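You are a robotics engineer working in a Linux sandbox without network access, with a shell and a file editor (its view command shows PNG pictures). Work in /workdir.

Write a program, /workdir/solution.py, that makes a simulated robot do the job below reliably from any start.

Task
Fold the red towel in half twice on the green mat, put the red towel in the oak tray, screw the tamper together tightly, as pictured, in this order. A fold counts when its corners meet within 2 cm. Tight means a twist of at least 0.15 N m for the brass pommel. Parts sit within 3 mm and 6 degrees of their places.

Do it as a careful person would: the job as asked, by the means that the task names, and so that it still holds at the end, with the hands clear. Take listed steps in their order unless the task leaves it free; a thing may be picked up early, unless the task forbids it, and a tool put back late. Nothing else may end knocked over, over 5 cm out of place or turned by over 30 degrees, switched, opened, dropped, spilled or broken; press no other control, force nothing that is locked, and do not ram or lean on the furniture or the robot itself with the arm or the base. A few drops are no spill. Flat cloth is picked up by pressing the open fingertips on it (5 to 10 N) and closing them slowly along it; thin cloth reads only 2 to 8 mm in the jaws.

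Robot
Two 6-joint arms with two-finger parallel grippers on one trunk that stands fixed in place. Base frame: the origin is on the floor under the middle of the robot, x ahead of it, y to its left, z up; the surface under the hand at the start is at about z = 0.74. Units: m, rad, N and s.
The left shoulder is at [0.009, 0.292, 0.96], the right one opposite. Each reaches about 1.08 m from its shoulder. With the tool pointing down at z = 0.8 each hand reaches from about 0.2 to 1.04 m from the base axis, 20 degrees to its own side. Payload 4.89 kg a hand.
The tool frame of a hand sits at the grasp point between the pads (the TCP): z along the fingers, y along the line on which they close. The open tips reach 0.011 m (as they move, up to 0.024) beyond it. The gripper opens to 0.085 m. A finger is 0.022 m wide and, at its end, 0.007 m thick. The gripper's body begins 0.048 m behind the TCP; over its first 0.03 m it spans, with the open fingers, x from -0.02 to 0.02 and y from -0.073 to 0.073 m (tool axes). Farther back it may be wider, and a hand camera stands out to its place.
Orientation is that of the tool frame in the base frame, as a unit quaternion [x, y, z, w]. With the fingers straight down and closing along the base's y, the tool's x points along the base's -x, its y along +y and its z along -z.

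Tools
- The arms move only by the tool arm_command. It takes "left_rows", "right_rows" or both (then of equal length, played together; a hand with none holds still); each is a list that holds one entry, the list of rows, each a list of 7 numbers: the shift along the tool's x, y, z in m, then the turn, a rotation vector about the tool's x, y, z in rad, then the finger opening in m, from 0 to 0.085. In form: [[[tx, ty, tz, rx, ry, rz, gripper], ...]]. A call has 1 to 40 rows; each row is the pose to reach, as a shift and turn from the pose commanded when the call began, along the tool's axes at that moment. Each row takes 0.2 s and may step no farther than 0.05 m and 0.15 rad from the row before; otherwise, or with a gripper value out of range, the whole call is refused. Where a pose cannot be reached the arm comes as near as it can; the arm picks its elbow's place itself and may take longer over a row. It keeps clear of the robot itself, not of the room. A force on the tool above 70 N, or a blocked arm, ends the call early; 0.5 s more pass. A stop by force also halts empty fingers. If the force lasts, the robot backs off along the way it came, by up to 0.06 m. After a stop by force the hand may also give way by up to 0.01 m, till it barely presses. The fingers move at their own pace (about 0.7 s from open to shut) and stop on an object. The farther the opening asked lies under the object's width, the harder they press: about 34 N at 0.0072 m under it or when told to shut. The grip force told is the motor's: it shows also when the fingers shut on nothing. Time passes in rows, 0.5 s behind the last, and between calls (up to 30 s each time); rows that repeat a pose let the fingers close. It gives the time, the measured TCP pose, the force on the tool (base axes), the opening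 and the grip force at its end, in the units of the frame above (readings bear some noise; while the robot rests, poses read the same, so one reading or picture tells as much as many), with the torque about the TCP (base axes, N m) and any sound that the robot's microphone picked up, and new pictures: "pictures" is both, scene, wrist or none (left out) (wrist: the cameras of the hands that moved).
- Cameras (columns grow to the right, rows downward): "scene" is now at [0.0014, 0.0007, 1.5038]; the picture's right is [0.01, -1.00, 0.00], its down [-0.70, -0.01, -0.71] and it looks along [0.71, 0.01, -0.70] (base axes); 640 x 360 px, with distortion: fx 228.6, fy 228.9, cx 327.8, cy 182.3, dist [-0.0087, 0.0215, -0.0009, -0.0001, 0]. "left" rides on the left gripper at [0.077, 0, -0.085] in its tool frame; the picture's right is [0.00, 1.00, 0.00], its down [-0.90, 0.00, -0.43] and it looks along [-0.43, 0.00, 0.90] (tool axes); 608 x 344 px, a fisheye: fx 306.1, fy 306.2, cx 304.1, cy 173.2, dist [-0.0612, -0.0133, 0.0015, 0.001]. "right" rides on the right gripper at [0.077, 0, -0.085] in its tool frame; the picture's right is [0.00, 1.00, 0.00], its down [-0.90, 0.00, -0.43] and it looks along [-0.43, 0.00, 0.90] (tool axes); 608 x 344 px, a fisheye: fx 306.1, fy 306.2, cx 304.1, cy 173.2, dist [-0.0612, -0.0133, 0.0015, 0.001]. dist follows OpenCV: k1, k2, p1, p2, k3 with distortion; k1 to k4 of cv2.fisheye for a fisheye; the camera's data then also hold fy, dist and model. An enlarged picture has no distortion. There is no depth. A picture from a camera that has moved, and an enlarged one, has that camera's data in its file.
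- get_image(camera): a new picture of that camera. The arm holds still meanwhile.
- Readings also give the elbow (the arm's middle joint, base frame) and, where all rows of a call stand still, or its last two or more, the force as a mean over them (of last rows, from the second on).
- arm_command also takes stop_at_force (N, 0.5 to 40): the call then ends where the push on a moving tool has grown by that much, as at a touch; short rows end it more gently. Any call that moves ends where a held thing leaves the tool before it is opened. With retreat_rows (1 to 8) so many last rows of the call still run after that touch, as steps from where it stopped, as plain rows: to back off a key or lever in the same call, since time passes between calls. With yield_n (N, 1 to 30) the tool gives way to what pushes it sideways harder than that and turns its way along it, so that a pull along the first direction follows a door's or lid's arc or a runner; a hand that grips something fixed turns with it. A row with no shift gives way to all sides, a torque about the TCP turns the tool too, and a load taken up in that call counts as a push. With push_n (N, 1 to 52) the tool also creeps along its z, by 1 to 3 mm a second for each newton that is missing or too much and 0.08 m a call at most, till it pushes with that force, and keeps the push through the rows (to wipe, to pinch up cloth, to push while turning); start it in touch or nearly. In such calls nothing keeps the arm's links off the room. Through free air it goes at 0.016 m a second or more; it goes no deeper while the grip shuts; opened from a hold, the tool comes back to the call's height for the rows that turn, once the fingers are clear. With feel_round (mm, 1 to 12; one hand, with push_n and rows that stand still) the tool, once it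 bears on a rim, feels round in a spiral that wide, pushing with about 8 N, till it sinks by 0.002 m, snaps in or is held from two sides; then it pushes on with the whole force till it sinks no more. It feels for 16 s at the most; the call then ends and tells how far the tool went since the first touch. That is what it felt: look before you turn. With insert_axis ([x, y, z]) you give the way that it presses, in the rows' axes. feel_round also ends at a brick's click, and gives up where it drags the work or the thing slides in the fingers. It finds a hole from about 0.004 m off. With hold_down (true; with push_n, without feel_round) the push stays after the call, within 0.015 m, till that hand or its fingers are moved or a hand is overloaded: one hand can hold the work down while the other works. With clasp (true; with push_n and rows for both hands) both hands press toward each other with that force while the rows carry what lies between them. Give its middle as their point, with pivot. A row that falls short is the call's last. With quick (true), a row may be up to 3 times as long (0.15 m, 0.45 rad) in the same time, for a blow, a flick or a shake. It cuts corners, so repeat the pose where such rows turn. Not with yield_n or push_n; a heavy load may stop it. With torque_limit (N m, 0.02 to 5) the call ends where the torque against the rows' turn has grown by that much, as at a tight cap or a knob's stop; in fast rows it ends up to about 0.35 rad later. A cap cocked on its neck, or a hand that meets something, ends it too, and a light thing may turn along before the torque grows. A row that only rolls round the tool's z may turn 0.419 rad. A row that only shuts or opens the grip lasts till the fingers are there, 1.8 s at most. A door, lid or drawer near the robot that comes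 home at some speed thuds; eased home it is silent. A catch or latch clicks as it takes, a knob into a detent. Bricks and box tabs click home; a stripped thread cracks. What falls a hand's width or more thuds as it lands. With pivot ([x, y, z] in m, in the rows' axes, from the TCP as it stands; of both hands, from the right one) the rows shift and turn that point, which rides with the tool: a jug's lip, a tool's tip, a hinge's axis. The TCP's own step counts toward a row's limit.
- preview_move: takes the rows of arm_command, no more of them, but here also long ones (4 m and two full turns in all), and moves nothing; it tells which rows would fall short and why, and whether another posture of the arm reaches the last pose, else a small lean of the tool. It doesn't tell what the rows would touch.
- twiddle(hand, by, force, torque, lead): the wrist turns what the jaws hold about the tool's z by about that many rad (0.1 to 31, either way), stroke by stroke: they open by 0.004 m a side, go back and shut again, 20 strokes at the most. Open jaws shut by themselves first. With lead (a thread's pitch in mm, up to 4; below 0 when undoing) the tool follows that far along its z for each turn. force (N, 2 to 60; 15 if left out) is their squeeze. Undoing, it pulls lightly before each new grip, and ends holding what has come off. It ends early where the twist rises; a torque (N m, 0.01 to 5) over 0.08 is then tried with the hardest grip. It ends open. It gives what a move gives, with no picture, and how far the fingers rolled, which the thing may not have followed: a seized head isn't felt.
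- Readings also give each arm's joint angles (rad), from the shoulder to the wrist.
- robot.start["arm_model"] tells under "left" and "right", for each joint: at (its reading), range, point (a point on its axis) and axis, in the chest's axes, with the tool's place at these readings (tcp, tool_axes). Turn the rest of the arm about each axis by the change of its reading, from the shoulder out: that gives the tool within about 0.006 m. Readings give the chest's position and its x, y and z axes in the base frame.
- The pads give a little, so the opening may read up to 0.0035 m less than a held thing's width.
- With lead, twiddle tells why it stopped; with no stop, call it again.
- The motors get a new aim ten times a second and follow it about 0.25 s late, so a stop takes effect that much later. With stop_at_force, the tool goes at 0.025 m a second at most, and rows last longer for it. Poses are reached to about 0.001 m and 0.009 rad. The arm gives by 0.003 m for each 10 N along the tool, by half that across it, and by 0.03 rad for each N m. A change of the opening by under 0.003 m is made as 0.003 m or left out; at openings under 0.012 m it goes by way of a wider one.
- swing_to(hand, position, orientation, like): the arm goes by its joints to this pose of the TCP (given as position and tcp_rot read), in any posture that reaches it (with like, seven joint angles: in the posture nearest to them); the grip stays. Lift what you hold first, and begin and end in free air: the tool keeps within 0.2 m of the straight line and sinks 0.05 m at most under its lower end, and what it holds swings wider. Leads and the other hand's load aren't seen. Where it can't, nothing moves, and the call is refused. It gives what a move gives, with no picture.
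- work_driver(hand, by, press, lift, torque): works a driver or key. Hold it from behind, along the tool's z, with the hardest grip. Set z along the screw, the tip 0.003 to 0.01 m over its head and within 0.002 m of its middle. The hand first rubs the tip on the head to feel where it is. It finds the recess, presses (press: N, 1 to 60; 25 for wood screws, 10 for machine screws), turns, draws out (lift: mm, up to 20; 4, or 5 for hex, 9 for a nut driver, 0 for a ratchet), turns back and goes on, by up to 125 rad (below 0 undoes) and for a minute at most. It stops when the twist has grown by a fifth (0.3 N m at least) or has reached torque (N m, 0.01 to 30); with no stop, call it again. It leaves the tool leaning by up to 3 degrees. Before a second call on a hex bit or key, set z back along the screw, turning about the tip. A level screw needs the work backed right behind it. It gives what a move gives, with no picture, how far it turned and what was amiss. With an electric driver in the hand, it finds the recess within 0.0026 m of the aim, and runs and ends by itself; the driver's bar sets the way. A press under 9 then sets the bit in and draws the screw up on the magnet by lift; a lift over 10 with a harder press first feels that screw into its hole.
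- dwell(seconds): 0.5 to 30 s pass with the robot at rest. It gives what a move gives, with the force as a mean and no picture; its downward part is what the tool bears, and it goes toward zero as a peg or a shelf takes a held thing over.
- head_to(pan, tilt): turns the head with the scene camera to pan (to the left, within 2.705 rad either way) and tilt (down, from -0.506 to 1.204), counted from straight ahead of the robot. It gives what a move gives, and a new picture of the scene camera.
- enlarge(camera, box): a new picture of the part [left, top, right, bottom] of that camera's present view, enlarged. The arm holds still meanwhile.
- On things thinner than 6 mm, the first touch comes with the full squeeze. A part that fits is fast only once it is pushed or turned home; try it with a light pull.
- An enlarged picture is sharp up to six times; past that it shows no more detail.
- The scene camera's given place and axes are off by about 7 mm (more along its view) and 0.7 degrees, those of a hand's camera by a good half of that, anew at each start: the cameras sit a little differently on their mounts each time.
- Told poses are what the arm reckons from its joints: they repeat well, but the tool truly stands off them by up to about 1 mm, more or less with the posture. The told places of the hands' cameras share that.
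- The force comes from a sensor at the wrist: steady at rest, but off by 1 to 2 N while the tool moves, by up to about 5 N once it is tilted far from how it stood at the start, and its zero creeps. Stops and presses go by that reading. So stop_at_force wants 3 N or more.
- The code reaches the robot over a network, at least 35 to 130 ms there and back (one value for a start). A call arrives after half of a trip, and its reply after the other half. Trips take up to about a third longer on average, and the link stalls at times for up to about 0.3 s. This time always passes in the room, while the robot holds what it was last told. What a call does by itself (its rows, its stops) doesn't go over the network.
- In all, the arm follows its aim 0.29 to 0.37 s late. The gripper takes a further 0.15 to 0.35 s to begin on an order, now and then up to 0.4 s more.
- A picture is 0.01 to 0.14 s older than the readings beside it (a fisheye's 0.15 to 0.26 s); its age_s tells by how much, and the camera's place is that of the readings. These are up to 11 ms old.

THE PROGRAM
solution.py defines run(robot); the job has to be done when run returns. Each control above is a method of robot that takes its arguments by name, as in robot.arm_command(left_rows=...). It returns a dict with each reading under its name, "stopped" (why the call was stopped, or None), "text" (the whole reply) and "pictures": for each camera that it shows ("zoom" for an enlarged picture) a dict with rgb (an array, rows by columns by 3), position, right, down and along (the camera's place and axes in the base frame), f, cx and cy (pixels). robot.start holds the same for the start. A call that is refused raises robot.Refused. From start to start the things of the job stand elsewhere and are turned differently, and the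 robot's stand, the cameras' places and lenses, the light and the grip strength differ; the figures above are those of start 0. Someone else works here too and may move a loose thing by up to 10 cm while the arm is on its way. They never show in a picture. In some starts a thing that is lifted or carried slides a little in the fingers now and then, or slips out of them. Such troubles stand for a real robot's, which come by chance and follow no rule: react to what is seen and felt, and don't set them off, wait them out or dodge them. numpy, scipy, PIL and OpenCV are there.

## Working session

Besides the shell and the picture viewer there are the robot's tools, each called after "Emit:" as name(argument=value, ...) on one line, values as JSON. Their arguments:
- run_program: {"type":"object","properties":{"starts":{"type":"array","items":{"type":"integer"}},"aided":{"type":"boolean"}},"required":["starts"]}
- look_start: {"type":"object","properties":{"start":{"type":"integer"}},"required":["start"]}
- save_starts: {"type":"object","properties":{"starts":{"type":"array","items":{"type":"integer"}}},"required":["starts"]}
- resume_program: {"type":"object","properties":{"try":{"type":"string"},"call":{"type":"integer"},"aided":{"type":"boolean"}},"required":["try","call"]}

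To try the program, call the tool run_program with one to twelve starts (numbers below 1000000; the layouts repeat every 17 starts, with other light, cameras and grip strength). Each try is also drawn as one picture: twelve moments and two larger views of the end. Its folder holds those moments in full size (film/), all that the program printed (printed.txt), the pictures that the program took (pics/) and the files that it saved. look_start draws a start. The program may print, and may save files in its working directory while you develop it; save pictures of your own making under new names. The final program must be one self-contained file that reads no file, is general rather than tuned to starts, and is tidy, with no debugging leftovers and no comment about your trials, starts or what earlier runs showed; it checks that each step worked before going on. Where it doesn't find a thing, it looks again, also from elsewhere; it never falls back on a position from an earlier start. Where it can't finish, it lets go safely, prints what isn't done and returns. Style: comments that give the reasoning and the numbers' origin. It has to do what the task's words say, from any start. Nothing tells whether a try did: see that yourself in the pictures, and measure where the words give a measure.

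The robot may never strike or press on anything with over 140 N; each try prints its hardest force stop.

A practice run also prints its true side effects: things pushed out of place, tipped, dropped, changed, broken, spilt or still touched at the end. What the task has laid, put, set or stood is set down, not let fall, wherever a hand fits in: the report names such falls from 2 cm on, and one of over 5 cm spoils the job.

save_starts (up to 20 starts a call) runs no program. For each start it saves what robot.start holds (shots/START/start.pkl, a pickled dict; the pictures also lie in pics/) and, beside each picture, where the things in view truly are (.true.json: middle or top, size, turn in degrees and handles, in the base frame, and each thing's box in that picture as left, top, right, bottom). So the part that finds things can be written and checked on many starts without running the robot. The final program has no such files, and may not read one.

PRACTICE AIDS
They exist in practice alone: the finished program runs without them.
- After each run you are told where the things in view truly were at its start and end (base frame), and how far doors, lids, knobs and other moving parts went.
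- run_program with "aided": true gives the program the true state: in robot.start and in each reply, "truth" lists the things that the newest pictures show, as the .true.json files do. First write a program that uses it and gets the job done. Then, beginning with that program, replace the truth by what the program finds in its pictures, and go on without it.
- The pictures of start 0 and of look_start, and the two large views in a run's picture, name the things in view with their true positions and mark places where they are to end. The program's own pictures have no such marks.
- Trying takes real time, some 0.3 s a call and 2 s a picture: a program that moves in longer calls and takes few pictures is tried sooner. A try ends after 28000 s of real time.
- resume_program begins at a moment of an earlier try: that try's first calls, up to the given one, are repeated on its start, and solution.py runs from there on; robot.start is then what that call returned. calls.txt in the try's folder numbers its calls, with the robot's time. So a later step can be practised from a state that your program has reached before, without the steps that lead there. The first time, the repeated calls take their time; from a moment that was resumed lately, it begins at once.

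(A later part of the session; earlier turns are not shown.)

```bash
cd /workdir/dev; cat g_spread.py
```

```text
# ---------------------------------------------------------------------------- spreading the towel
#
# Cloth that hangs from two points and is drawn onto the table lands with its own corners trailing.
# From such a corner a hem leads to the next hold, and a towel held by a long hem lands flat.

# How blunt a corner may be. A far one curls up, and shows all its curl. A near one curls down, so the mat
# hides most of it until the towel is lifted.
BLUNT = {FAR: 0.011, NEAR: 0.009}
PATIENCE = 3600     # s: spreading and folding take about five minutes, so this leaves room for ten attempts


def hanging_length(cell, hands):
    """How far the towel hangs below the fingertips, by the head's picture. It is dark from that side,
    so it is told from the oak and the floor by red and blue together."""
    tips = [fingertips(cell.arms, h) for h in hands]
    reach, drop = 0.06 + np.linalg.norm(tips[0] - tips[-1]) / 2, np.arange(0, 0.43, 0.003)
    points = np.mean(tips, 0) + np.arange(-reach, reach, 0.003)[:, None] * at(cell.mat.axes[1], 0) - drop[:, None, None] * UP
    view = cell.head_view()
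    red, blue = tints(view.sample(points), view.rgb)
    cloth = largest(morph(morph((red > 0.55) & (red + 2 * blue > 0.35), cv2.MORPH_CLOSE, 4), cv2.MORPH_OPEN, 1))
    SAVE('sheet', np.hstack([view.sample(points), view.sample(points) * cloth[..., None]]))
    return drop[cloth.any(1)].max() if cloth.sum() > 300 else 0.3


def lay_from_two(cell, pinches):
    """Lifts the towel by two points, draws it taut, and drags it over the table's front edge onto the mat.
    The jaws reach 2 cm below a hem, and that strip would flop over. With the fingers leaning toward
    each other, as the corners' diagonals do, the hem itself is what is taut."""
    arms, mat = cell.arms, cell.mat
    left, right = (fingertips(arms, h)[:2] for h in HANDS)
    middle, half, angle = (left + right) / 2, span(arms) / 2, wrap(heading(left - right) - mat.yaw - np.pi / 2)

    def hands(along, height, lean, turned=1.0):
        """In the end side by side, with the cameras outward."""
        centre, way = middle + turned * (mat.point(along, 0.01) - middle), bearing(mat.yaw + np.pi / 2 + (1 - turned) * angle)
        poses = {}
        for p in pinches:
            side = SIDE[p.hand]
            point, yaw = at(centre + side * half * way, MAT + height), p.yaw + turned * (mat.yaw - side * np.pi / 2 - p.yaw)
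            rot = Rot.from_rotvec(side * lean * at(-mat.axes[0], 0)) * tip_pose(arms, p.hand, point, yaw)[1]
            poses[p.hand] = point - rot.apply([0, 0, TIP]), rot, None
        return poses

    path = [hands(-0.06, *pose) for pose in ((0.12, 0, 0.1), (0.24, 0, 0.4), (0.32, 0.4, 0.7), (0.36, 0.9))]
    if not arms.free(*path):
        raise Mishap("the arms would meet in lifting the towel")
    carry(arms, *path, settle=1)
    TW(arms, 'lifted')
    half = 0.215
    carry(arms, hands(-0.06, 0.36, 0.9), step=0.005, stop_at_force=3)
    half, length = min(span(arms) / 2 - 0.001, 0.167), hanging_length(cell, HANDS)
    TW(arms, 'taut'); LOG('  span', span(arms), 'length', length)
    front, end = cell.front, np.clip(length - mat.half[0], 0.08, 0.1)
    extra = max(length - 0.26, 0)       # what is longer than the mat is deep is piled up at the held end
    path = [(front - 0.13, min(length + 0.05, 0.36), 0.9), (front - 0.13, 0.05, 0.9),      # creased flaps get below the edge,
            (front - 0.04, 0.05, 0.9), (front - 0.02, 0.11, 0.9),                          # which then combs them out
            (end - 0.11 + extra, 0.11 + extra, 0.9), (end - 0.07 + 0.7 * extra, 0.07 + 1.5 * extra, 0.4),
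            (end - 0.03, 0.025, 0), (end, 0.008, 0)]
    carry(arms, *[hands(*pose) for pose in path], step=0.04)
    TW(arms, 'laid')
    let_go(arms, HANDS)


def lay_from_one(cell, hand):
    """Lays the towel across the mat from one hand, so that its lowest corner trails."""
    arms, mat, side, other = cell.arms, cell.mat, SIDE[hand], OTHER[hand]

    def over(across, height):
        return {hand: tip_pose(arms, hand, at(mat.point(-0.02, side * across), MAT + height), -side * 0.8)}

    LOG('  one hand', hand)
    raised = {h: at(arms.pos[h], max(arms.pos[h][2], MAT + 0.25)) for h in HANDS}
    ahead = at(max(-0.06 - mat.local(fingertips(arms, hand))[0], 0) * mat.axes[0], 0)       # first of all, over the table
    arms.follow(*[{h: (raised[h] + k * ahead, None, 0.04 * (h == other)) for h in HANDS} for k in (0, 1)])
    arms.arrive({other: arms.pose(other, at(mat.point(-0.06, -side * 0.44), MAT + 0.3), side * 0.8)})
    carry(arms, over(-0.03, 0.4), over(-0.13, 0.44), step=0.035, settle=3)
    length = hanging_length(cell, [hand])
    TW(arms, 'hangs'); LOG('  length', length)
    end = min(length - 0.13, 0.17)
    carry(arms, over(-0.13, min(length + 0.02, 0.44)), over(end, max(length - 0.3, 0) + 0.04), over(end, 0.015), step=0.035)
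    let_go(arms, [hand])


def merit(top, a, b):
    """What two tips are worth as holds: best are corners at the ends of a long hem. Stripes along the
    line between them show a hem that no other layer covers; lifting a covered one twists the towel."""
    apart = np.linalg.norm(a.xy - b.xy)
    hem = top.hem_between(a.xy, b.xy) ** 2 * np.interp(apart, [0.24, 0.29, 0.34], [0, 0.7, 1])
    return a.corner + b.corner + 3 * min(apart / LONG, 1) + 4 * hem


def choose_pair(cell, top, tips, chance):
    """The best two tips that the hands can take side by side. Closer together than a hand with its camera is wide,
    or one behind the other, the arms would meet. chance() keeps a choice that leads nowhere from being repeated."""
    pairs = [(a, b) for a, b in itertools.permutations(tips, 2)
             if np.linalg.norm(a.xy - b.xy) > 0.21 and a.xy[1] - b.xy[1] > max(0.15, np.linalg.norm(a.xy - b.xy) / 2)]
    for a, b in sorted(pairs, key=lambda pair: chance() - merit(top, *pair))[:6]:
        pinches = [Pinch(cell, h, tip, SIDE[h] * unit(a.xy - b.xy)) for h, tip in zip(HANDS, (a, b))]
        if all(np.isfinite(p.cost) for p in pinches) and side_by_side(cell.arms, pinches):
            LOG('  pair', a.xy, b.xy, a.corner, b.corner, 'hem', top.hem_between(a.xy, b.xy), 'cost', sum(p.cost for p in pinches), [float(round(p.yaw, 2)) for p in pinches])
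            return pinches
    return None


def fetch(cell):
    """Takes the towel where it lies widest, on the mat or beside it, and lays it across the mat."""
    arms, mat = cell.arms, cell.mat
    for across in (0, 0.25, -0.2):
        top = look_down(cell, across=across)
        room = ndimage.distance_transform_edt(top.mask).clip(0, 30) * (mat.local(top.plan.xy)[..., 0] > cell.front + 0.012)
        if top.shows_towel and not top.mask[:, [0, -1]].any():
            break
    else:
        raise Trouble("the red towel is not to be seen on the table")
    if mat.local(top.outline)[:, 1].max() > mat.half[1]:
        room *= np.abs(find_tray(cell).depth(top.plan.xy) - 0.003) > 0.028      # no finger on the tray's rim
    spot = top.plan.xy.reshape(-1, 2)[(room + 20 * mat.depth(top.plan.xy)).argmax()]
    hand = "left" if mat.local(spot)[1] > -0.05 else "right"
    ridge = Ridge(cell, hand, Tip(spot, mat.axes[1]), -mat.axes[0], 0.036)
    arms.arrive({OTHER[hand]: arms.pose(OTHER[hand], at(mat.point(-0.06, -SIDE[hand] * 0.36), MAT + 0.3))})
    arms.arrive({hand: ridge.pose(0.07)})
    arms.go(hand, *ridge.pose(), step=0.005, stop_at_force=6)
    ridge.floor += arms.pos[hand][2] - ridge.pose()[0][2]
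    if not catch(arms, [ridge]):
        raise Mishap("the towel was not caught")
    lay_from_one(cell, hand)
    return -SIDE[hand] * mat.axes[1]


def open_out(cell, top, trailing, chance):
    """One round of spreading. `trailing` is the side on which the last round left a corner; returns the next."""
    arms, mat = cell.arms, cell.mat
    tips = [tip for tip in top.tips() if is_clear(mat, tip.xy)] if top.shows_towel else []
    for tip in tips if trailing is not None else ():
        tip.corner += 0.5 * ((top.outline - tip.xy) @ trailing < 0.03).all()
    pinches = choose_pair(cell, top, tips, chance)
    MARK(top, tips, pinches or [])
    if not pinches:
        return fetch(cell)
    for p, seen in zip(pinches, hover(cell, pinches)):
        LOG('  refine', p.hand, p.edge, seen.edge_near(p.edge), 'yaw', p.yaw, 'nod', p.nod)
        edge = seen.edge_near(p.edge)
        if edge is None:
            raise Mishap("the towel is not where it was")
        p.edge = edge if is_clear(mat, edge, 0.008) else p.edge
    if not catch(arms, pinches):
        raise Mishap("the towel was not caught")
    lay_from_two(cell, pinches)
    return -mat.axes[0]


def lies_open(sheet):
    """Flat but for curled corners, and lengthwise on the mat."""
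    mat = sheet.top.mat
    return (sheet.top.share > 0.93 and sheet.measures(SHORT, LONG, 0.025) and max(sheet.blunt.values()) < 0.03
            and abs(sheet.box.yaw - mat.yaw) < 0.3 and mat.depth(list(sheet.corners.values())).min() > -0.02)


def smooth(cell, sheet):
    """The far hem was held last: it may have flopped over toward the robot, about 3 cm wide, and its corners
    curl up. Near corners mostly curl down, which sweeping does not mend, so only too blunt ones are tried."""
    def sweep(tips, reach=0.07):
        pinches = [Pinch(cell, h, tip, SIDE[h] * axes[1]) for h, tip in tips.items() if is_clear(cell.mat, tip.xy)]
        if not pinches or not all(np.isfinite(p.cost) for p in pinches):
            return sheet
        iron(cell.arms, pinches, reach)
        return Sheet(look_down(cell))

    axes = sheet.box.axes
    if sheet.top.share > 0.85 and sheet.measures(SHORT - 0.03, LONG, 0.014):
        LOG('  unflop')
        sheet = sweep({h: Tip(sheet.corners[FAR, h] + np.array([0.022, -0.035 * SIDE[h]]) @ axes, -axes[0])
                       for h in HANDS}, 0.085)
    elif sheet.top.share > 0.85 and sheet.measures(SHORT - 0.005, LONG - 0.035, 0.02):      # a short hem has flopped over
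        LOG('  unflop side')
        for end in (FAR, NEAR):
            sheet = sweep({h: Tip(sheet.corners[end, h] + np.array([-0.04 * end, 0.022 * SIDE[h]]) @ axes, -SIDE[h] * axes[1])
                           for h in HANDS}, 0.085)
    for end, allowed in ((FAR, 0), (NEAR, BLUNT[NEAR])):
        if lies_open(sheet):
            sheet = sweep({h: sheet.tip(end, h) for h in HANDS if sheet.blunt[end, h] >= allowed})
    return sheet


def put_down(cell, mishap):
    """After a mishap: a hand that still holds the towel lays it on the mat, and the hands rise clear."""
    print(f"{mishap}; trying again")
    LOG('MISHAP', mishap)
    holding = [h for h in HANDS if holds(cell.arms, h)]
    if holding:
        with contextlib.suppress(Mishap):
            return lay_from_one(cell, holding[0])
    let_go(cell.arms, HANDS)


def spread(cell, random, setbacks):
    """After a setback in folding the towel is laid anew even if it lies open, and by other holds, lest the same
    happen again. Where two tries in a row go wrong, one hand takes it by the middle for a wholly new lie."""
    trailing, leeway, best, stalled, mishaps = None, 0.0, 0.0, 0, 0
    while cell.arms.reply["clock"] < PATIENCE:
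        try:
            top = look_down(cell)
            if top.shows_towel and not setbacks:
                sheet = smooth(cell, Sheet(top))
                top = sheet.top
                if lies_open(sheet):
                    if all(blunt < BLUNT[end] + leeway for (end, _), blunt in sheet.blunt.items()):
                        return sheet
                    leeway += 0.0007        # a corner may be creased for good
            if cell.arms.reply['clock'] > CAP: raise Trouble('cap')
            stalled = 0 if top.share > min(best + 0.03, 0.85) else stalled + 1
            best, whim = max(best, top.share) if stalled else top.share, min(0.3 + 0.5 * (stalled + setbacks), 2.5)
            trailing = fetch(cell) if mishaps % 3 == 2 else open_out(cell, top, trailing, lambda: random.uniform(0, whim))
            setbacks = mishaps = 0
        except Mishap as mishap:
            put_down(cell, mishap)
            trailing, mishaps = None, mishaps + 1
    raise Trouble("the towel would not lie flat and folded in the time allowed")
```

```bash
cd /workdir/dev; cat f_cloth.py; cat accept.py
```

```text
# ---------------------------------------------------------------------------- handling cloth

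TIP = 0.024     # the shut fingertips lie this far beyond the TCP


def fingertips(arms, hand):
    return arms.pos[hand] + arms.rot[hand].apply([0, 0, TIP])


def span(arms):
    return np.linalg.norm(fingertips(arms, "left") - fingertips(arms, "right"))


def tip_pose(arms, hand, point, yaw, gap=None, lean=0.0):
    """The pose that puts the fingertips at this point."""
    rot = arms.leaning(hand, np.asarray(point) + TIP * UP, yaw, lean)
    return point - rot.apply([0, 0, TIP]), rot, gap


def finger_reach(gap):
    """How far the tips lie beyond the TCP: 0.011 m open, 0.024 m shut, on an arc in between."""
    return TIP - 0.013 * (gap / 0.085) ** 2.3


class Pinch:
    """How a hand takes an edge of cloth: one finger `depth` inside it and one just beyond it,
    closing along `inward`, with the camera turned toward `away` as far as that allows."""

    pins = 1    # the inner finger stays put while the jaws shut

    def __init__(self, cell, hand, tip, away, depth=0.034, least_nod=0.0):
        self.hand, self.edge, self.depth, self.floor, self.cost = hand, tip.xy, depth, MAT, np.inf
        self.inward, self.yaw, self.nod = tip.inward, 0.0, 0.0
        self.shift = np.zeros(2)        # where to go after a miss
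        choices = []
        for skew, flip, nod in itertools.product(np.arange(-1.2, 1.21, 0.2), (0, np.pi), np.arange(least_nod, 0.7, 0.07)):
            yaw = -SIDE[hand] * 0.8 + wrap(heading(tip.inward) + np.pi / 2 + skew + flip + SIDE[hand] * 0.8)
            clear_of_cards = cell.mat.local(tip.xy - 0.12 * bearing(yaw))[0] < cell.mat.half[0] + 0.025
            if abs(yaw + SIDE[hand] * 0.8) < 2.5 and clear_of_cards:
                choices.append((2 * abs(skew) + 2 * nod + 0.3 * (1 + bearing(yaw) @ away) ** 2, yaw, nod, skew))
        for cost, self.yaw, self.nod, skew in sorted(choices):
            self.inward = bearing(heading(tip.inward) + skew)
            if all(cell.arms.model[hand].reaches(*self.pose(lift)[:2], bend) for lift, bend in ((0, 0.3), (0.09, 0.15))):
                self.cost = cost
                break

    def over(self, xy, lift, gap, rot):
        """A nodding finger, 0.022 m wide, touches with one edge; that edge goes to the spot."""
        return at(xy, self.floor + 0.002 + lift) - rot.apply([min(0.009, 0.05 * self.nod), 0, finger_reach(gap)]), rot, gap

    def pose(self, lift=0.0):
        gap = self.depth + 0.008
        return self.over(self.edge + self.inward * (self.depth - gap / 2), lift, gap, down(self.yaw, self.nod))


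class Ridge(Pinch):
    """Both fingers on the cloth, shutting evenly on a ridge that rises at the tip."""

    pins = 0

    def pose(self, lift=0.0):
        return self.over(self.edge, lift, self.depth, down(self.yaw, self.nod))


def is_clear(mat, xy, leeway=0.0):
    """Whether a finger fits beside this point: parts may touch the mat's right rim, the tray stands 19 mm
    from its left one, and the cards 40 mm behind it."""
    local = mat.local(xy)
    return (local > [-0.012, 0.012] - mat.half - leeway).all() and (local < mat.half - [0.008, 0.004] + leeway).all()


def holds(arms, hand, least=0.0006):
    """One layer reads 1.5 mm in the jaws, a hem that is barely caught 1 mm, empty jaws under 0.4 mm."""
    return arms.gap[hand] == 0 and arms.width(hand) > least


def touch_down(arms, pose, pinches):
    """Brings the fingertips onto the cloth, gently enough to feel a part or the tray's rim in their way."""
    arms.follow({p.hand: pose(p, 0.032) for p in pinches}, settle=1)
    if arms.follow({p.hand: pose(p, 0.002) for p in pinches}, step=0.005, settle=1, stop_at_force=8)["stopped"]:
        LOG('  touched', [arms.pos[p.hand][2] - pose(p, 0)[0][2] for p in pinches])
        if max(arms.pos[p.hand][2] - pose(p, 0)[0][2] for p in pinches) > 0.016:
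            raise Mishap("a finger met something beside the towel")


def gather(arms, pinches):
    """Presses the open tips on with 7 N and shuts them slowly. The hand moves along as they shut, so
    that the inner finger pins the cloth and the outer one gathers the edge against it."""
    touch_down(arms, lambda p, lift: p.pose(lift), pinches)
    paths = {}
    for p in pinches:
        gap = arms.gap[p.hand]
        steps = np.linspace(gap, 0.014, 5)[1:]
        asked = np.r_[[gap] * 4, steps, 0, 0, 0]
        reached = np.r_[[gap] * 5, steps, 0.007, 0.003]     # the fingers lag by a row
        paths[p.hand] = [(arms.pos[p.hand] + at(p.pins * p.inward * (gap - r) / 2, 0), arms.rot[p.hand], g)
                         for g, r in zip(asked, reached)]
    arms.play(paths, push_n=7)
    arms.follow({p.hand: (arms.pos[p.hand] + 0.015 * UP, None, 0) for p in pinches}, settle=1)
    TW(arms, 'pinched')


def catch(arms, pinches, least=0.00135):
    """Tells whether all these hands got hold. A miss, or a hem barely caught, is tried again a little deeper."""
    empty = list(pinches)
    for _ in range(4):
        gather(arms, empty)
        empty = [p for p in empty if not holds(arms, p.hand, least)]
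        if not empty:
            break
        for p in empty:
            p.depth, p.edge = p.depth + 0.004, p.edge + p.shift
    return not empty


def side_by_side(arms, pinches):
    """Whether the hands can get over these spots and go down on them without meeting."""
    return arms.way(*[{p.hand: p.pose(lift) for p in pinches} for lift in (0.09, 0)]) is not None


def hover(cell, pinches):
    """Brings the hands over their spots and looks again from there, since the towel may have been moved."""
    if not all(np.isfinite(p.cost) for p in pinches):
        raise Mishap("the towel lies out of reach")
    reply = cell.arms.arrive({p.hand: p.pose(0.09) for p in pinches}, settle=2, pictures="wrist")
    return [Top(cell.view(p.hand, reply["pictures"].get(p.hand)), cell.mat) for p in pinches]


def carry(arms, *waypoints, **options):
    """Moves hands that hold cloth, and checks that they still do."""
    reply = arms.follow(*waypoints, **options)
    if not all(holds(arms, h) for h in waypoints[0]):
        TW(arms, 'SLIP')
        raise Mishap("the towel slipped out of the fingers")
    if reply["stopped"] and "stop_at_force" not in options:
        TW(arms, 'STOPPED')
        raise Mishap("a hand was stopped while it carried the towel")
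    return reply


def let_go(arms, hands):
    arms.follow({h: (None, None, 0.025) for h in hands}, settle=1)
    arms.follow({h: (arms.pos[h] + 0.07 * UP, None, None) for h in hands})


def iron(arms, pinches, reach=0.07):
    """Lays curled corners flat: the inner finger pins the cloth `reach` from the corner, and the outer one
    sweeps out to it as the jaws open. That one is tilted 3 mm clear, so as not to drag the towel."""
    def pose(p, gap, lift):
        tilt = Rot.from_rotvec(0.003 / (gap + 0.007) * np.array([-p.inward[1], p.inward[0], 0]))
        return p.over(p.edge + p.inward * (reach - gap / 2), 0.001 + lift, gap, tilt * down(p.yaw, p.nod))

    asked = np.r_[[0.013] * 4, np.linspace(0.02, reach - 0.009, 7), [reach - 0.009] * 3]
    reached = np.r_[asked[0], asked[:-1]]
    try:
        arms.arrive({p.hand: pose(p, asked[0], 0.05) for p in pinches})
    except Mishap:      # out of reach: the next look tells whether it mattered
        return
    touch_down(arms, lambda p, lift: pose(p, asked[0], lift), pinches)
    arms.play({p.hand: [(*pose(p, r, 0.002)[:2], g) for g, r in zip(asked, reached)] for p in pinches}, push_n=5)
    arms.follow(*[{p.hand: (arms.pos[p.hand] + lift, None, reach - 0.005) for p in pinches}
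                  for lift in ([0, 0, 0.05], [-0.04, 0, 0.15])])        # well up, in case cloth clings
    TW(arms, 'ironed')
import re,sys,ast,numpy as np,itertools
def md(C,k=2): return int(max(np.linalg.norm((a-b)[:k]) for a,b in itertools.combinations(C,2)))
rows=[]
for d in sys.argv[1:]:
    try: L=open(d+'/log.txt').read().split('\n')
    except: continue
    st=None
    for l in L:
        m=re.match(r'\[\d+s\] ([a-zA-Z ]+) (\[\[.*?\]\])',l)
        if m: tag,C=m[1],np.array(ast.literal_eval(m[2]))
        if m2:=re.match(r'\s+sheet (\S+) box (\[.*?\]) (\S+) d (\[.*?\]) w (\[.*?\]) (\[.*?\]) (\d+) (\[.*?\]) (\d+) (\[.*?\]) (\d+) (\[.*?\]) (\d+)$',l):
            sh=dict(box=ast.literal_eval(m2[2]),d=ast.literal_eval(m2[4]),w=ast.literal_eval(m2[5]),p=[np.array(ast.literal_eval(m2[2*k+6])) for k in range(4)],b=[int(m2[2*k+7]) for k in range(4)],C=C)
            if st: st['s'].append(sh)
        if 'ridges' in l:
            ids=[int(np.linalg.norm(C[:,:2]-p,axis=1).argmin()) for p in sh['p']]
            st=dict(run=d[5:].replace('start',''),ids=ids,s=[sh],top=None,slant=None)
        if st and (m3:=re.match(r'\s+top layer (\[.*\])',l)) and st['top'] is None: st['top']=ast.literal_eval(m3[1])
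        if st and (m3:=re.match(r'\s+slant (\S+)',l)): st['slant']=float(m3[1])
        if st and (l.startswith('MISHAP') or (m and tag=='END')):
            st['end']='END' if l[0]=='[' else l[-12:]
            if len(st['s'])>=3: rows.append(st)
            st=None
rows.sort(key=lambda r:md(r['s'][2]['C']))
for r in rows:
    s0,s1,s2=r['s'][:3]; S=s2['C'][r['ids']]; o=(S[:,:2]-np.median(S[:,:2],0)).astype(int)
    S1=s1['C'][r['ids']]
    print(f"{r['run']:8s} {md(s2['C']):2d}>",'/'.join(f"{md(s['C']):2d}" for s in r['s'][3:]).ljust(6),'b0',s0['b'],'| st d',s1['d'],'w',s1['w'],'b',s1['b'][:2],'sh',(S1[0]-S1[1])[:2].tolist(),(S1[2]-S1[3])[:2].tolist(),'| pk d',s2['d'],'w',s2['w'],'b',s2['b'][0],'top',r['top'] and [int(v) for v in r['top']],r['end'][-6:])
```

```bash
cd /workdir; cat > dev/layers.py <<'E'
import re,sys,ast,numpy as np,itertools
def md(C,k=2): return int(max(np.linalg.norm((a-b)[:k]) for a,b in itertools.combinations(C,2)))
rows=[]
for d in sys.argv[1:]:
    try: L=open(d+'/log.txt').read().split('\n')
    except: continue
    st=None
    for l in L:
        m=re.match(r'\[\d+s\] ([a-zA-Z ]+) (\[\[.*?\]\])',l)
        if m:
            tag,C=m[1],np.array(ast.literal_eval(m[2]))
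            if st: st['seq'].append((tag,C))
        if m2:=re.match(r'\s+sheet (\S+) box (\[.*?\]) (\S+) d (\[.*?\]) w (\[.*?\]) (\[.*?\]) (\d+) (\[.*?\]) (\d+) (\[.*?\]) (\d+) (\[.*?\]) (\d+)$',l):
            sh=dict(yaw=float(m2[3]),box=ast.literal_eval(m2[2]),d=ast.literal_eval(m2[4]),w=ast.literal_eval(m2[5]),p=[np.array(ast.literal_eval(m2[2*k+6])) for k in range(4)],b=[int(m2[2*k+7]) for k in range(4)],C=C)
            if st: st['s'].append(sh)
        if 'ridges' in l:
            ids=[int(np.linalg.norm(C[:,:2]-p,axis=1).argmin()) for p in sh['p']]
            st=dict(run=d[5:].replace('start','').strip('/'),ids=ids,s=[sh],top=[],face=0,seq=[])
        if st and (m3:=re.match(r'\s+top layer (\[.*\])',l)): st['top'].append(ast.literal_eval(m3[1]))
        if st and (m3:=re.match(r'\s+face (\S+)',l)): st['face']=float(m3[1])
        if st and (l.startswith('MISHAP') or (m and tag=='END')):
            st['end']='END' if l[0]=='[' else l[-12:]
            if len(st['s'])>=3: rows.append(st)
            st=None
if __name__=='__main__':
  rows.sort(key=lambda r:(r['face'],md(r['s'][-1]['C'])))
  for r in rows:
    # ids: near-left, near-right, far-left, far-right -> L1..L4
    o=[r['ids'][k] for k in (1,0,2,3)]
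    f=lambda C,p:' '.join('%3d,%3d,%2d'%(*(C[i][:2]-p),C[i][2]-740) for i in o)
    s2,s3=r['s'][2],r['s'][-1]
    print(f"{r['run']:8s}{r['face']:+.0f} pk {md(s2['C']):2d} {f(s2['C'],s2['p'][0])} |",f"end {md(s3['C']):2d}/{md(s3['C'],3):2d} {f(s3['C'],s3['p'][0])}" if len(r['s'])>3 else '', r['end'][-4:])
E
python3 dev/layers.py runs/08[67]_start*; cat dev/e_look.py
```

```text
087_216 -1 pk 10   2, -6,12   0, -3,12   6,-11,-2   4, -3,-7 | end  6/11   2, -1,17   4,  3,16  -2,  0, 7   3,  2, 7 END
087_223 -1 pk  7   3, -7,13   1, -6,12   2, -4, 7   7, -1,-2 | end  6/12   0, -1,18   1,  2,17  -1,  4,14   2,  5, 7 END
087_212 -1 pk  7   0, -1, 9   1,  2, 0   1, -3,-7   1,  4,-9 | end  7/10   3, -1,16   2,  1, 9  -3, -4, 8  -1,  2, 7 END
087_221 -1 pk 10   3,-13, 7   1, -3, 6  -1,-10, 3   6, -6,-6 | end 10/11   5, -1,12   0,  3,11  -4, -7, 8   0, -5, 7 END
087_213 -1 pk 15   4,-12, 7   1, -5,10   8, -1,10  10,  2,-3 | end 15/17  10,-14,16  10, -5,18  13, -2,17  19, -2, 7 END
087_211 -1 pk 16  11,-10,15  11, -6,15   5,-21,-2   2,-13,-5 | end 18/22  27, -9,20  25, -4,21  15,-20, 9   9,-11, 7 tray
086_202 +0 pk 14   6,-10,14   2,-12,14  10, -9, 1  10,  0,-11 | end  9/17  13, -5,22  12, -3,21  20,  2, 9  17,  2, 7 END
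086_204 +0 pk 15  17,  0,18   9, -3, 4  10, -4, 2  20,-14, 2 | end 11/18  26, -2,24  15, -5,16  16, -4,10  20, -8, 8 END
086_210 +0 pk 15   9,-17,14   2, -9,11   5, -7,11  10, -2,-7 | end 11/18  23,-12,24  16, -3,20  17, -3,16  22, -4, 7 tray
086_199 +0 pk 15   2,-12,11   3, -4,13  14, -9,-1  11,  1,-5 | end 12/17   6,-15,19  10, -6,21  10, -8, 8  11, -4, 7 END
086_198 +0 pk 17  17,-12,26   3, -4,15  16, -3, 1   9,  4,-4 | end 13/25  18, -7,30   5, -2,19  13,  2, 9  13,  2, 7 END
086_203 +0 pk 14   6,  8,10  -3, -3, 7  -1,  3,-1   4, -3,-16 | end 15/20  13,  1,21   4, -7,24   4, -1,15   0, -8, 8 END
086_201 +0 pk 16  -1,-18,11  10, -6,13  -1,-15,11   1, -3,-7 |  skew
086_197 +0 pk 19  -1,-18,10   6, -7, 0  11, -7,-8  12, -4,-12 |  skew
086_197 +0 pk 21  26,-11,12   5,-10,16   8, -7,17  10, -3,-10 |  skew
086_201 +0 pk 18  17,-11,10   6, -5,16  -1,-11,10   4, -5,-3 | end 21/21  16,-13,13   6,  1,20  -2, -2,13   1, -3,11 END
086_200 +0 pk 23   4,-19, 8   7,  0,11   3, -7, 8  18,  0, 1 | end 25/25   4,-21,14   6, -1,19   0, -3,15  11,  3, 7 END
086_185 +0 pk 25  16, -3, 2  12,-12,-3   0,-23,-9   6,-26,-19 | end 32/32  21,  5,13  18, -4,10   7,-19,20   9,-25, 8 tray
086_205 +0 pk 44  21, -7,-10   4,-22, 3  39,  5, 6  19,-10,-9 |  skew
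087_209 +1 pk  8   4,  7, 7   2,  0, 0   8,  5, 1   9,  4,-5 | end  8/11  10,  1,18   5, -1,12  10,  6,11  10,  1, 7 END
087_214 +1 pk 18  15,  6, 1   2, -7,-2   6,  3,-10  13, -4,-7 | end 21/21  15,  4,11   1,-12,13   3, -5,11  10, -7, 9 END
087_222 +1 pk 23  22,-12,11   3,-24, 3  15, -4,-8  14,-17,-8 |  skew
087_207 +1 pk 14  13,  6,16   8, -6,16   7,  8, 6  12, -2, 0 | end 26/28  16,  0,21  11, -3,24  10,  1,14  27,-19, 7 END
087_211 +1 pk 25  12, -3, 8   9,-16, 7  -1,-18, 4   2,-26,-8 | end 27/28  22, -2,12  14, -9,13   3,-15,16   1,-20, 7 END
087_212 +1 pk 27  11,  5,-1   6,  2,-2  -6,-16,-18   2,-19,-25 |  skew


# ---------------------------------------------------------------------------- seeing the towel

LONG, SHORT = 0.357, 0.247      # the towel's sides, measured on the mat
STRIPES = 0.04                  # the spacing of its stripes
OFF_CENTRE = 0.0037             # how far the middle stripes lie from its middle, both ways
NEAR, FAR = -1, 1


def mat_tint(rgb):
    green = is_green(rgb)
    return [np.median(c[green]) if green.any() else -0.2 for c in chroma(rgb)]


def tints(rgb, reference=None):
    """Chroma less the mat's own. The towel's red then reads (1.1, 0.05), its cream stripes and the
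    white table about (0.3, 0.15), the oak (0.57, -0.26)."""
    return np.array(chroma(rgb)) - np.reshape(mat_tint(rgb if reference is None else reference), (2, 1, 1))


class Tip:
    """A place on the towel's outline; `corner` (0 to 1) is how much it looks like one of its own corners."""

    def __init__(self, xy, inward, corner=0.0):
        self.xy, self.inward, self.corner = xy, inward, corner


class Top:
    """The towel as one picture shows it, redrawn from straight above at 1 mm a cell."""

    def __init__(self, view, mat, across=0.0, tray=None):
        self.mat = mat
        self.plan = Plan(mat.point(0, across), mat.half + [0.08, 0.14], TRAY_FLOOR + 0.008 if tray else MAT + 0.002)
        self.rgb = view.sample(self.plan.points)
        red, blue = tints(self.rgb)
        self.cream = np.clip(1 - (red - 0.3) / 0.7, 0, 1)
        contrast = (tray or mat).depth(self.plan.xy) > 0.003        # on the white table a cream hem does not show
        cloth = blue > -0.05 if tray else (red > 0.2) | (self.rgb[..., 0] > 235)      # bright light bleaches the cream
        squares = morph((red > 0.7) & (blue > -0.15), cv2.MORPH_OPEN, 1)
        body = largest(morph(squares, cv2.MORPH_CLOSE, 9))      # bridges the stripes
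        hems = cloth & contrast & morph(body, cv2.MORPH_DILATE, 12)
        self.mask = ndimage.binary_fill_holes(largest(morph(hems | (body & (cloth | ~contrast)), cv2.MORPH_OPEN, 2)))
        self.share = self.mask.sum() * self.plan.res ** 2 / (LONG * SHORT)      # of the open towel's area
        self.shows_towel = self.share > 0.04

    def cells(self, image, xy):
        col_row = self.plan.to_cell(xy)
        return ndimage.map_coordinates(image.astype(np.float32), [col_row[..., 1], col_row[..., 0]], order=1)

    def outline(self):
        """Points 1 mm apart, counterclockwise."""
        if not self.shows_towel:
            raise Mishap("the towel is not where it was")
        contours = cv2.findContours(self.mask.astype(np.uint8), cv2.RETR_EXTERNAL, cv2.CHAIN_APPROX_NONE)[0]
        xy = ndimage.gaussian_filter1d(self.plan.to_xy(contours[0][:, 0]), 1.5, axis=0, mode="wrap")
        arc = np.r_[0, np.cumsum(np.linalg.norm(np.diff(xy, axis=0), axis=1))]
        return np.stack([np.interp(np.arange(0, arc[-1], 0.001), arc, c) for c in xy.T], -1)

    def weave(self):
        """The stripes' direction at each cell as exp(4i * angle), times their contrast."""
        smooth = cv2.GaussianBlur(self.cream, (0, 0), 1.5)
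        slope = -cv2.Sobel(smooth, cv2.CV_32F, 0, 1) - 1j * cv2.Sobel(smooth, cv2.CV_32F, 1, 0)
        return slope ** 4 / (np.abs(slope) ** 2 + 1e-9) * morph(self.mask, cv2.MORPH_ERODE, 4)

    def along_weave(self, xy, way):
        """How well the stripes at these points run along and across `way`: about 0.6 on smooth cloth if they do."""
        weave = self.cells(self.weave.real, xy) + 1j * self.cells(self.weave.imag, xy)
        return (weave * np.exp(-4j * heading(way))).real.sum() / (np.abs(weave).sum() + 1e-6)

    def stripes(self, origin, patch, way):
        """The stripes that cross `way` at these offsets from `origin`: their normal, and how far along it one lies."""
        cream, fan = self.cells(self.cream, origin + patch), bearing(heading(way) + np.arange(-0.3, 0.3, 0.01)).T
        waves = np.exp(2j * np.pi * fan @ patch.T / STRIPES) @ (cream - cream.mean())
        best = np.abs(waves).argmax()
        return fan[best], np.angle(waves[best]) / (2 * np.pi) * STRIPES

    def hem_between(self, p, q):
        """0 to 1: whether a band of cloth lies beside the line pq with its stripes along that line."""
        along = unit(q - p)
        line = p + np.arange(0, np.linalg.norm(q - p), 0.002)[:, None, None] * along
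        bands = [line + side * np.arange(0.006, 0.045, 0.002)[:, None] * [-along[1], along[0]] for side in (-1, 1)]
        return np.clip(max(self.along_weave(band, along) * self.cells(self.mask, band).mean() for band in bands) / 0.5, 0, 1)

    def tips(self):
        """Where the outline turns outward by 40 degrees or more within 15 mm either way. On a towel
        that lies nearly open 25 degrees will do, since a curled corner looks round."""
        xy, least = self.outline, 0.7 if self.share < 0.9 else 0.45
        ahead, behind = np.roll(xy, -15, 0) - xy, np.roll(xy, 15, 0) - xy
        turn = wrap(np.arctan2(*ahead.T[::-1]) - np.arctan2(*-behind.T[::-1]))
        peaks = np.flatnonzero((turn == ndimage.maximum_filter1d(turn, 31, mode="wrap")) & (turn > least))
        return [self.tip(np.roll(xy, -k, 0)) for k in peaks]

    def tip(self, outline):
        """The tip at the outline's first point. A corner has two hems at a right angle, both along the stripes."""
        hems = np.array([unit(outline[k * 30] - outline[k * 5]) for k in (1, -1)])
        patch = outline[0] + grid(*[np.arange(0, 0.04, 0.002)] * 2) @ hems
        fit = np.mean([self.along_weave(patch, hem) for hem in hems]) - 0.5 * abs(hems[0] @ hems[1])
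        return Tip(outline[0], unit(outline[20] + outline[-20] - 2 * outline[0]), np.clip(fit / 0.4 + 0.3, 0, 1))

    def edge_near(self, xy):
        """The nearest tip, else the nearest outline, or None. A raised tip is seen up to 3 cm off."""
        for points in ([tip.xy for tip in self.tips()], self.outline):
            nearest = min(points, key=lambda point: np.linalg.norm(point - xy), default=np.inf)
            if np.linalg.norm(nearest - xy) < 0.032:
                return nearest
        return None


class Sheet:
    """A four-cornered silhouette. Corners are keyed by (NEAR or FAR, hand), and lie where straight lines
    through the outline, 3 to 10 cm from the corner, meet; `blunt` is how far the cloth stays short of them."""

    def __init__(self, top):
        self.top, self.box, self.corners, self.blunt = top, Rectangle.around(top.outline), {}, {}
        on_mat = top.mat.depth(top.outline) > 0.006
        for key in itertools.product((NEAR, FAR), HANDS):
            signs = np.array([key[0], SIDE[key[1]]])
            inside, lines = self.box.half - self.box.local(top.outline) * signs, []
            for axis in (0, 1):
                near = (np.abs(inside[:, 1 - axis] - 0.065) < 0.035) & (inside[:, axis] < 0.04)
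                hem = inside[near & on_mat if (near & on_mat).sum() > 30 else near]
                lines.append(np.polyfit(hem[:, 1 - axis], hem[:, axis], 1) if len(hem) > 20 else np.zeros(2))
            slopes = np.clip([line[0] for line in lines], -0.5, 0.5)
            meet = np.linalg.solve([[1, -slopes[0]], [-slopes[1], 1]], [line[1] for line in lines])
            self.corners[key] = self.box.point(*((self.box.half - meet) * signs))
            self.blunt[key] = np.linalg.norm(top.outline - self.corners[key], axis=1).min()
        self.depths = np.array([np.linalg.norm(self.corners[FAR, h] - self.corners[NEAR, h]) for h in HANDS])
        self.widths = np.array([np.linalg.norm(self.corners[end, "left"] - self.corners[end, "right"]) for end in (NEAR, FAR)])
        LOG('  sheet', round(top.share, 3), 'box', (self.box.half * 2000).astype(int), round(self.box.yaw, 2), 'd', (self.depths * 1000).astype(int), 'w', (self.widths * 1000).astype(int), *[x for k in self.corners for x in ((self.corners[k] * 1000).astype(int), int(self.blunt[k] * 1000))])

    def measures(self, depth, width, within):
        return max(*np.abs(self.depths - depth), *np.abs(self.widths - width)) < within

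    def pattern(self):
        """To which side of the open towel's middle its stripes lie (+1 or -1), away from the robot and to the left.
        The far hem stands up a little and looks 3.6 mm farther than it is."""
        middle = np.mean(list(self.corners.values()), 0) - 0.0018 * self.box.axes[0]
        patch = grid(np.arange(-0.1, 0.1, 0.002), np.arange(-0.15, 0.15, 0.002)) @ self.box.axes
        LOG('  pattern', np.array([self.top.stripes(middle, patch, way)[1] for way in self.box.axes]) * 1000)
        return np.sign([self.top.stripes(middle, patch, way)[1] for way in self.box.axes])

    def top_layer_off(self, pattern):
        """How far the top layer's near left corner lies from the silhouette's, by the phase of its stripes. That layer was
        the open towel's near right quarter. The silhouette reaches 4 mm beyond a corner that lies well."""
        inward = np.array([[1], [-1]]) * self.box.axes
        patch = grid(*[np.arange(0.02, 0.1, 0.001)] * 2) @ inward
        normals, found = zip(*(self.top.stripes(self.corners[NEAR, "left"], patch, way) for way in inward))
        due = np.array([LONG, SHORT]) / 2 + OFF_CENTRE * pattern[::-1] + 0.004
        LOG('  top layer', np.linalg.solve(normals, wrap(found - due, STRIPES)) * 1000)
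        return np.linalg.norm(np.linalg.solve(normals, wrap(found - due, STRIPES)))

    def tip(self, end, hand):
        return Tip(self.corners[end, hand], -unit(np.array([end, SIDE[hand]]) @ self.box.axes), 1.0)


def look_down(cell, along=-0.06, across=0.0):
    """From 0.33 m a hand's camera sees a mat's area short of the fingertips; the other hand stands aside."""
    arms, mat = cell.arms, cell.mat
    hand = "left" if across >= 0 else "right"
    other = OTHER[hand]
    arms.arrive({hand: arms.pose(hand, at(mat.point(along, across + SIDE[hand] * 0.02), MAT + 0.33), 0, 0.085),
                 other: arms.pose(other, at(mat.point(-0.06, SIDE[other] * 0.3), MAT + 0.22), 0, 0.04)}, settle=1)
    top = Top(cell.view(hand), mat, across)
    KEEP(cell, top)
    return top


# ---------------------------------------------------------------------------- seeing the tray

TRAY = np.array([0.114, 0.086])     # half its outer sides, measured in pictures; its walls are 6 mm thick
TRAY_FLOOR, TRAY_RIM = TABLE + 0.006, TABLE + 0.028


def fit_tray(view, near, reach):
    """The tray's rim within `reach` of that place, or None: oak along its inside and none along its outside.
    That holds with the towel or a finger before part of it, and not for the wooden floor."""
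    plan = Plan(near, reach + np.array([0.15, 0.15]), TRAY_RIM, 0.002)
    red, blue = tints(view.sample(plan.points), view.rgb)
    oak = ((red > 0.38) & (blue < -0.08)).astype(np.float32)
    offsets, fits = Plan(np.zeros(2), np.array([0.16, 0.16]), 0, plan.res).xy, []
    for yaw in np.arange(-0.6, 0.6, 0.015):
        depth = Rectangle((0, 0), TRAY, yaw).depth(offsets)
        bands = np.clip(depth / plan.res, -1, 1) * (np.abs(depth) < 0.01)
        score = cv2.filter2D(oak, -1, (bands / bands.clip(0).sum()).astype(np.float32), borderType=cv2.BORDER_CONSTANT)
        score[np.abs(plan.xy - near).max(-1) > reach] = 0
        fits.append((score.max(), yaw, plan.xy.reshape(-1, 2)[score.argmax()]))
    score, yaw, centre = max(fits, key=lambda fit: fit[0])
    LOG('  tray', score, centre, np.degrees(yaw), 'true', _TRUTH.get('towel tray', {}).get('top'), _TRUTH.get('towel tray', {}).get('yaw')); SAVE('tray', view.rgb)
    return Rectangle(centre, TRAY, yaw) if score > 0.5 else None


def find_tray(cell):
    """Looks over the table to the left of the mat, and last straight down on what it has found."""
    arms, places = cell.arms, [cell.mat.point(*place) for place in ((0, 0.33), (0.1, 0.42), (-0.05, 0.45), (0, 0.15))]
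    for place in places:
        for _ in range(2):
            arms.arrive({"left": arms.pose("left", at(place - [0.03, 0], MAT + 0.27), 0, 0.085)}, settle=1)
            tray = fit_tray(cell.view("left"), place, 0.14)
            if tray is None:
                break
            if np.linalg.norm(tray.centre - place) < 0.06:
                return tray
            place = tray.centre
    raise Trouble("the oak tray is not to be seen")
```

```bash
cd /workdir; cat > dev/over.py <<'E'
from layers import *
rows.sort(key=lambda r:md(r['s'][-1]['C']))
for r in rows:
    o=[r['ids'][k] for k in (1,0,2,3)]
    s1,s2=r['s'][1],r['s'][2]; t=np.array(r['top'][0]) if r['top'] else np.zeros(2)
    f=lambda C,p,ii:' '.join('%3d,%3d'%(*(C[i][:2]-p),) for i in ii)
    print(f"{r['run']:8s}{r['face']:+.0f} {md(s2['C']):2d}>{md(r['s'][-1]['C']):2d} pk-st",'%3d,%3d'%tuple(s2['p'][0]-s1['p'][0]),'far','%3d,%3d'%tuple(s2['p'][2]-s1['p'][2]),'top %3d,%3d'%tuple(t),'| strip L3 L4',f(s1['C'],s1['p'][0],o[2:]),'b %2d'%s1['b'][0],'| packet',f(s2['C'],s1['p'][0],o),r['end'][-4:])
E
cd dev; python3 over.py ../runs/08[3-7]_start* | sed 's/^uns.//'; head -c 1500 stripes.py
```

```text
ns/087_216-1 10> 6 pk-st   7,  1 far   5, -2 top  -3,  0 | strip L3 L4   7,-13   9, -2 b 17 | packet   9, -5   7, -2  13,-10  11, -2 END
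ns/087_223-1  7> 6 pk-st   1,  2 far   6, -3 top   0,  0 | strip L3 L4  -3,-13   5,  0 b 15 | packet   4, -5   2, -4   3, -2   8,  1 END
ns/087_212-1  7> 7 pk-st   6, -4 far   7,  1 top  -3,  3 | strip L3 L4   3, -9   1,  0 b  8 | packet   6, -5   7, -2   7, -7   7,  0 END
ns/087_209+1  8> 8 pk-st  -2,-11 far   6, 15 top  -7,  6 | strip L3 L4   2, -1   5,  1 b  4 | packet   2, -4   0,-11   6, -6   7, -7 END
ns/086_202+0 14> 9 pk-st   0,  2 far   5, -7 top   0,-10 | strip L3 L4   5,-10   7,  2 b 15 | packet   6, -8   2,-10  10, -7  10,  2 END
ns/087_221-1 10>10 pk-st   4,  2 far   7,  2 top   0,-10 | strip L3 L4  -3, -9   8, -1 b 14 | packet   7,-11   5, -1   3, -8  10, -4 END
ns/086_204+0 15>11 pk-st  -5,  0 far   8, 12 top  11,  0 | strip L3 L4   5,  2  15, -7 b  7 | packet  12,  0   4, -3   5, -4  15,-14 END
ns/086_210+0 15>11 pk-st   2,  0 far   4,  0 top   2,-12 | strip L3 L4   3,-17  13, -2 b 17 | packet  11,-17   4, -9   7, -7  12, -2 tray
ns/086_199+0 15>12 pk-st  -1, -1 far   6, -2 top  -4,-12 | strip L3 L4   8,-12   5, -1 b 10 | packet   1,-13   2, -5  13,-10  10,  0 END
ns/086_198+0 17>13 pk-st  -3, -5 far   6,  3 top   6, -3 | strip L3 L4   7,-13   4, -1 b 11 | packet  14,-17   0, -9  13, -8   6, -1 END
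ns/086_203+0 14>15 pk-st   0,-11 far   0,  6 top  -5, 10 | strip L3 L4   0, -4   4, -8 b  6 | packet   6, -3  -3,-14  -1, -8   4,-14 END
ns/087_213-1 15>15 pk-st   3, -1 far   9, -1 top  -5, -4 | strip L3 L4   3,-13  11,  1 b 15 | packet   7,-13   4, -6  11, -2  13,  1 END
ns/086_201+0 16>16 pk-st   4, -1 far   5, -5 top  -4, 20 | strip L3 L4   3,-25   4, -3 b 14 | packet   3,-19  14, -7   3,-16   5, -4 skew
ns/087_211-1 16>18 pk-st   5,  7 far  14, -5 top   7, -1 | strip L3 L4   6,-18   5, -4 b 11 | packet  16, -3  16,  1  10,-14   7, -6 tray
ns/086_197+0 19>19 pk-st   6,  1 far   9, -4 top  -7,-17 | strip L3 L4  10, -8  17, -1 b 15 | packet   5,-17  12, -6  17, -6  18, -3 skew
ns/086_197+0 21>21 pk-st   5, -2 far   6, -4 top  18, -3 | strip L3 L4   8,-13  15, -4 b 21 | packet  31,-13  10,-12  13, -9  15, -5 skew
ns/086_201+0 18>21 pk-st   5,  4 far   6, -4 top   1, -5 | strip L3 L4   2,-15   7, -1 b 13 | packet  22, -7  11, -1   4, -7   9, -1 END
ns/087_214+1 18>21 pk-st -10,-11 far  -6, 17 top   1,  7 | strip L3 L4   1,  1  10, -4 b  3 | packet   5, -5  -8,-18  -4, -8   3,-15 END
ns/087_222+1 23>23 pk-st  -9,  1 far   1, -6 top  14, -3 | strip L3 L4   4, -3   5,-10 b 10 | packet  13,-11  -6,-23   6, -3   5,-16 skew
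ns/086_200+0 23>25 pk-st   5, -4 far   4,  3 top  -3,-12 | strip L3 L4   3,-14  21, -5 b 12 | packet   9,-23  12, -4   8,-11  23, -4 END
ns/087_207+1 14>26 pk-st  -5,-17 far   3,  3 top   2,  9 | strip L3 L4   0, -3   7, -9 b  6 | packet   8,-11   3,-23   2, -9   7,-19 END
ns/087_211+1 25>27 pk-st   1,  6 far  11,  6 top   8,  3 | strip L3 L4  -4, -6   2,-12 b  9 | packet  13,  3  10,-10   0,-12   3,-20 END
ns/087_212+1 27>27 pk-st   7, -6 far   4,-11 top  -1, 11 | strip L3 L4   4, -4   9, -5 b 11 | packet  18, -1  13, -4   1,-22   9,-25 skew
ns/086_185+0 25>32 pk-st  -1, 10 far  -4,  4 top   4,  6 | strip L3 L4   2, -1   5, -2 b  5 | packet  15,  7  11, -2  -1,-13   5,-16 tray
ns/086_205+0 44>44 pk-st -18, -3 far   3, 30 top   0,  0 | strip L3 L4  21, -4   1,-12 b 17 | packet   3,-10 -14,-25  21,  2   1,-13 skew
exec(open('/workdir/dev/tools.py').read())
def LOG(*a): pass
from scipy.signal import find_peaks
for d in sys.argv[1:]:
  for f in sorted(glob.glob(d+'/k*.png')):
    top=loadtop(f)
    if top.C is None or top.share<0.99: continue
    s=Sheet(top); C=top.C[:,:2]
    o=min(s.corners.values(),key=lambda c:np.linalg.norm(c-C[0])); a=min(s.corners.values(),key=lambda c:np.linalg.norm(c-C[1])); b=min(s.corners.values(),key=lambda c:np.linalg.norm(c-C[3]))
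    out=[]
    for p,q in ((a,b),(b,a)):
        n=int(np.linalg.norm(p-o)*1000); pts=o+np.arange(-5,n+5)[:,None,None]*0.001*unit(p-o)+np.arange(0.03,0.1,0.002)[None,:,None]*unit(q-o)
        prof=top.cells(top.cream*top.mask,pts).mean(1); out.append((n,(find_peaks(prof,prominence=0.15)[0]-5).tolist()))
    print(f[5:],out); break
```

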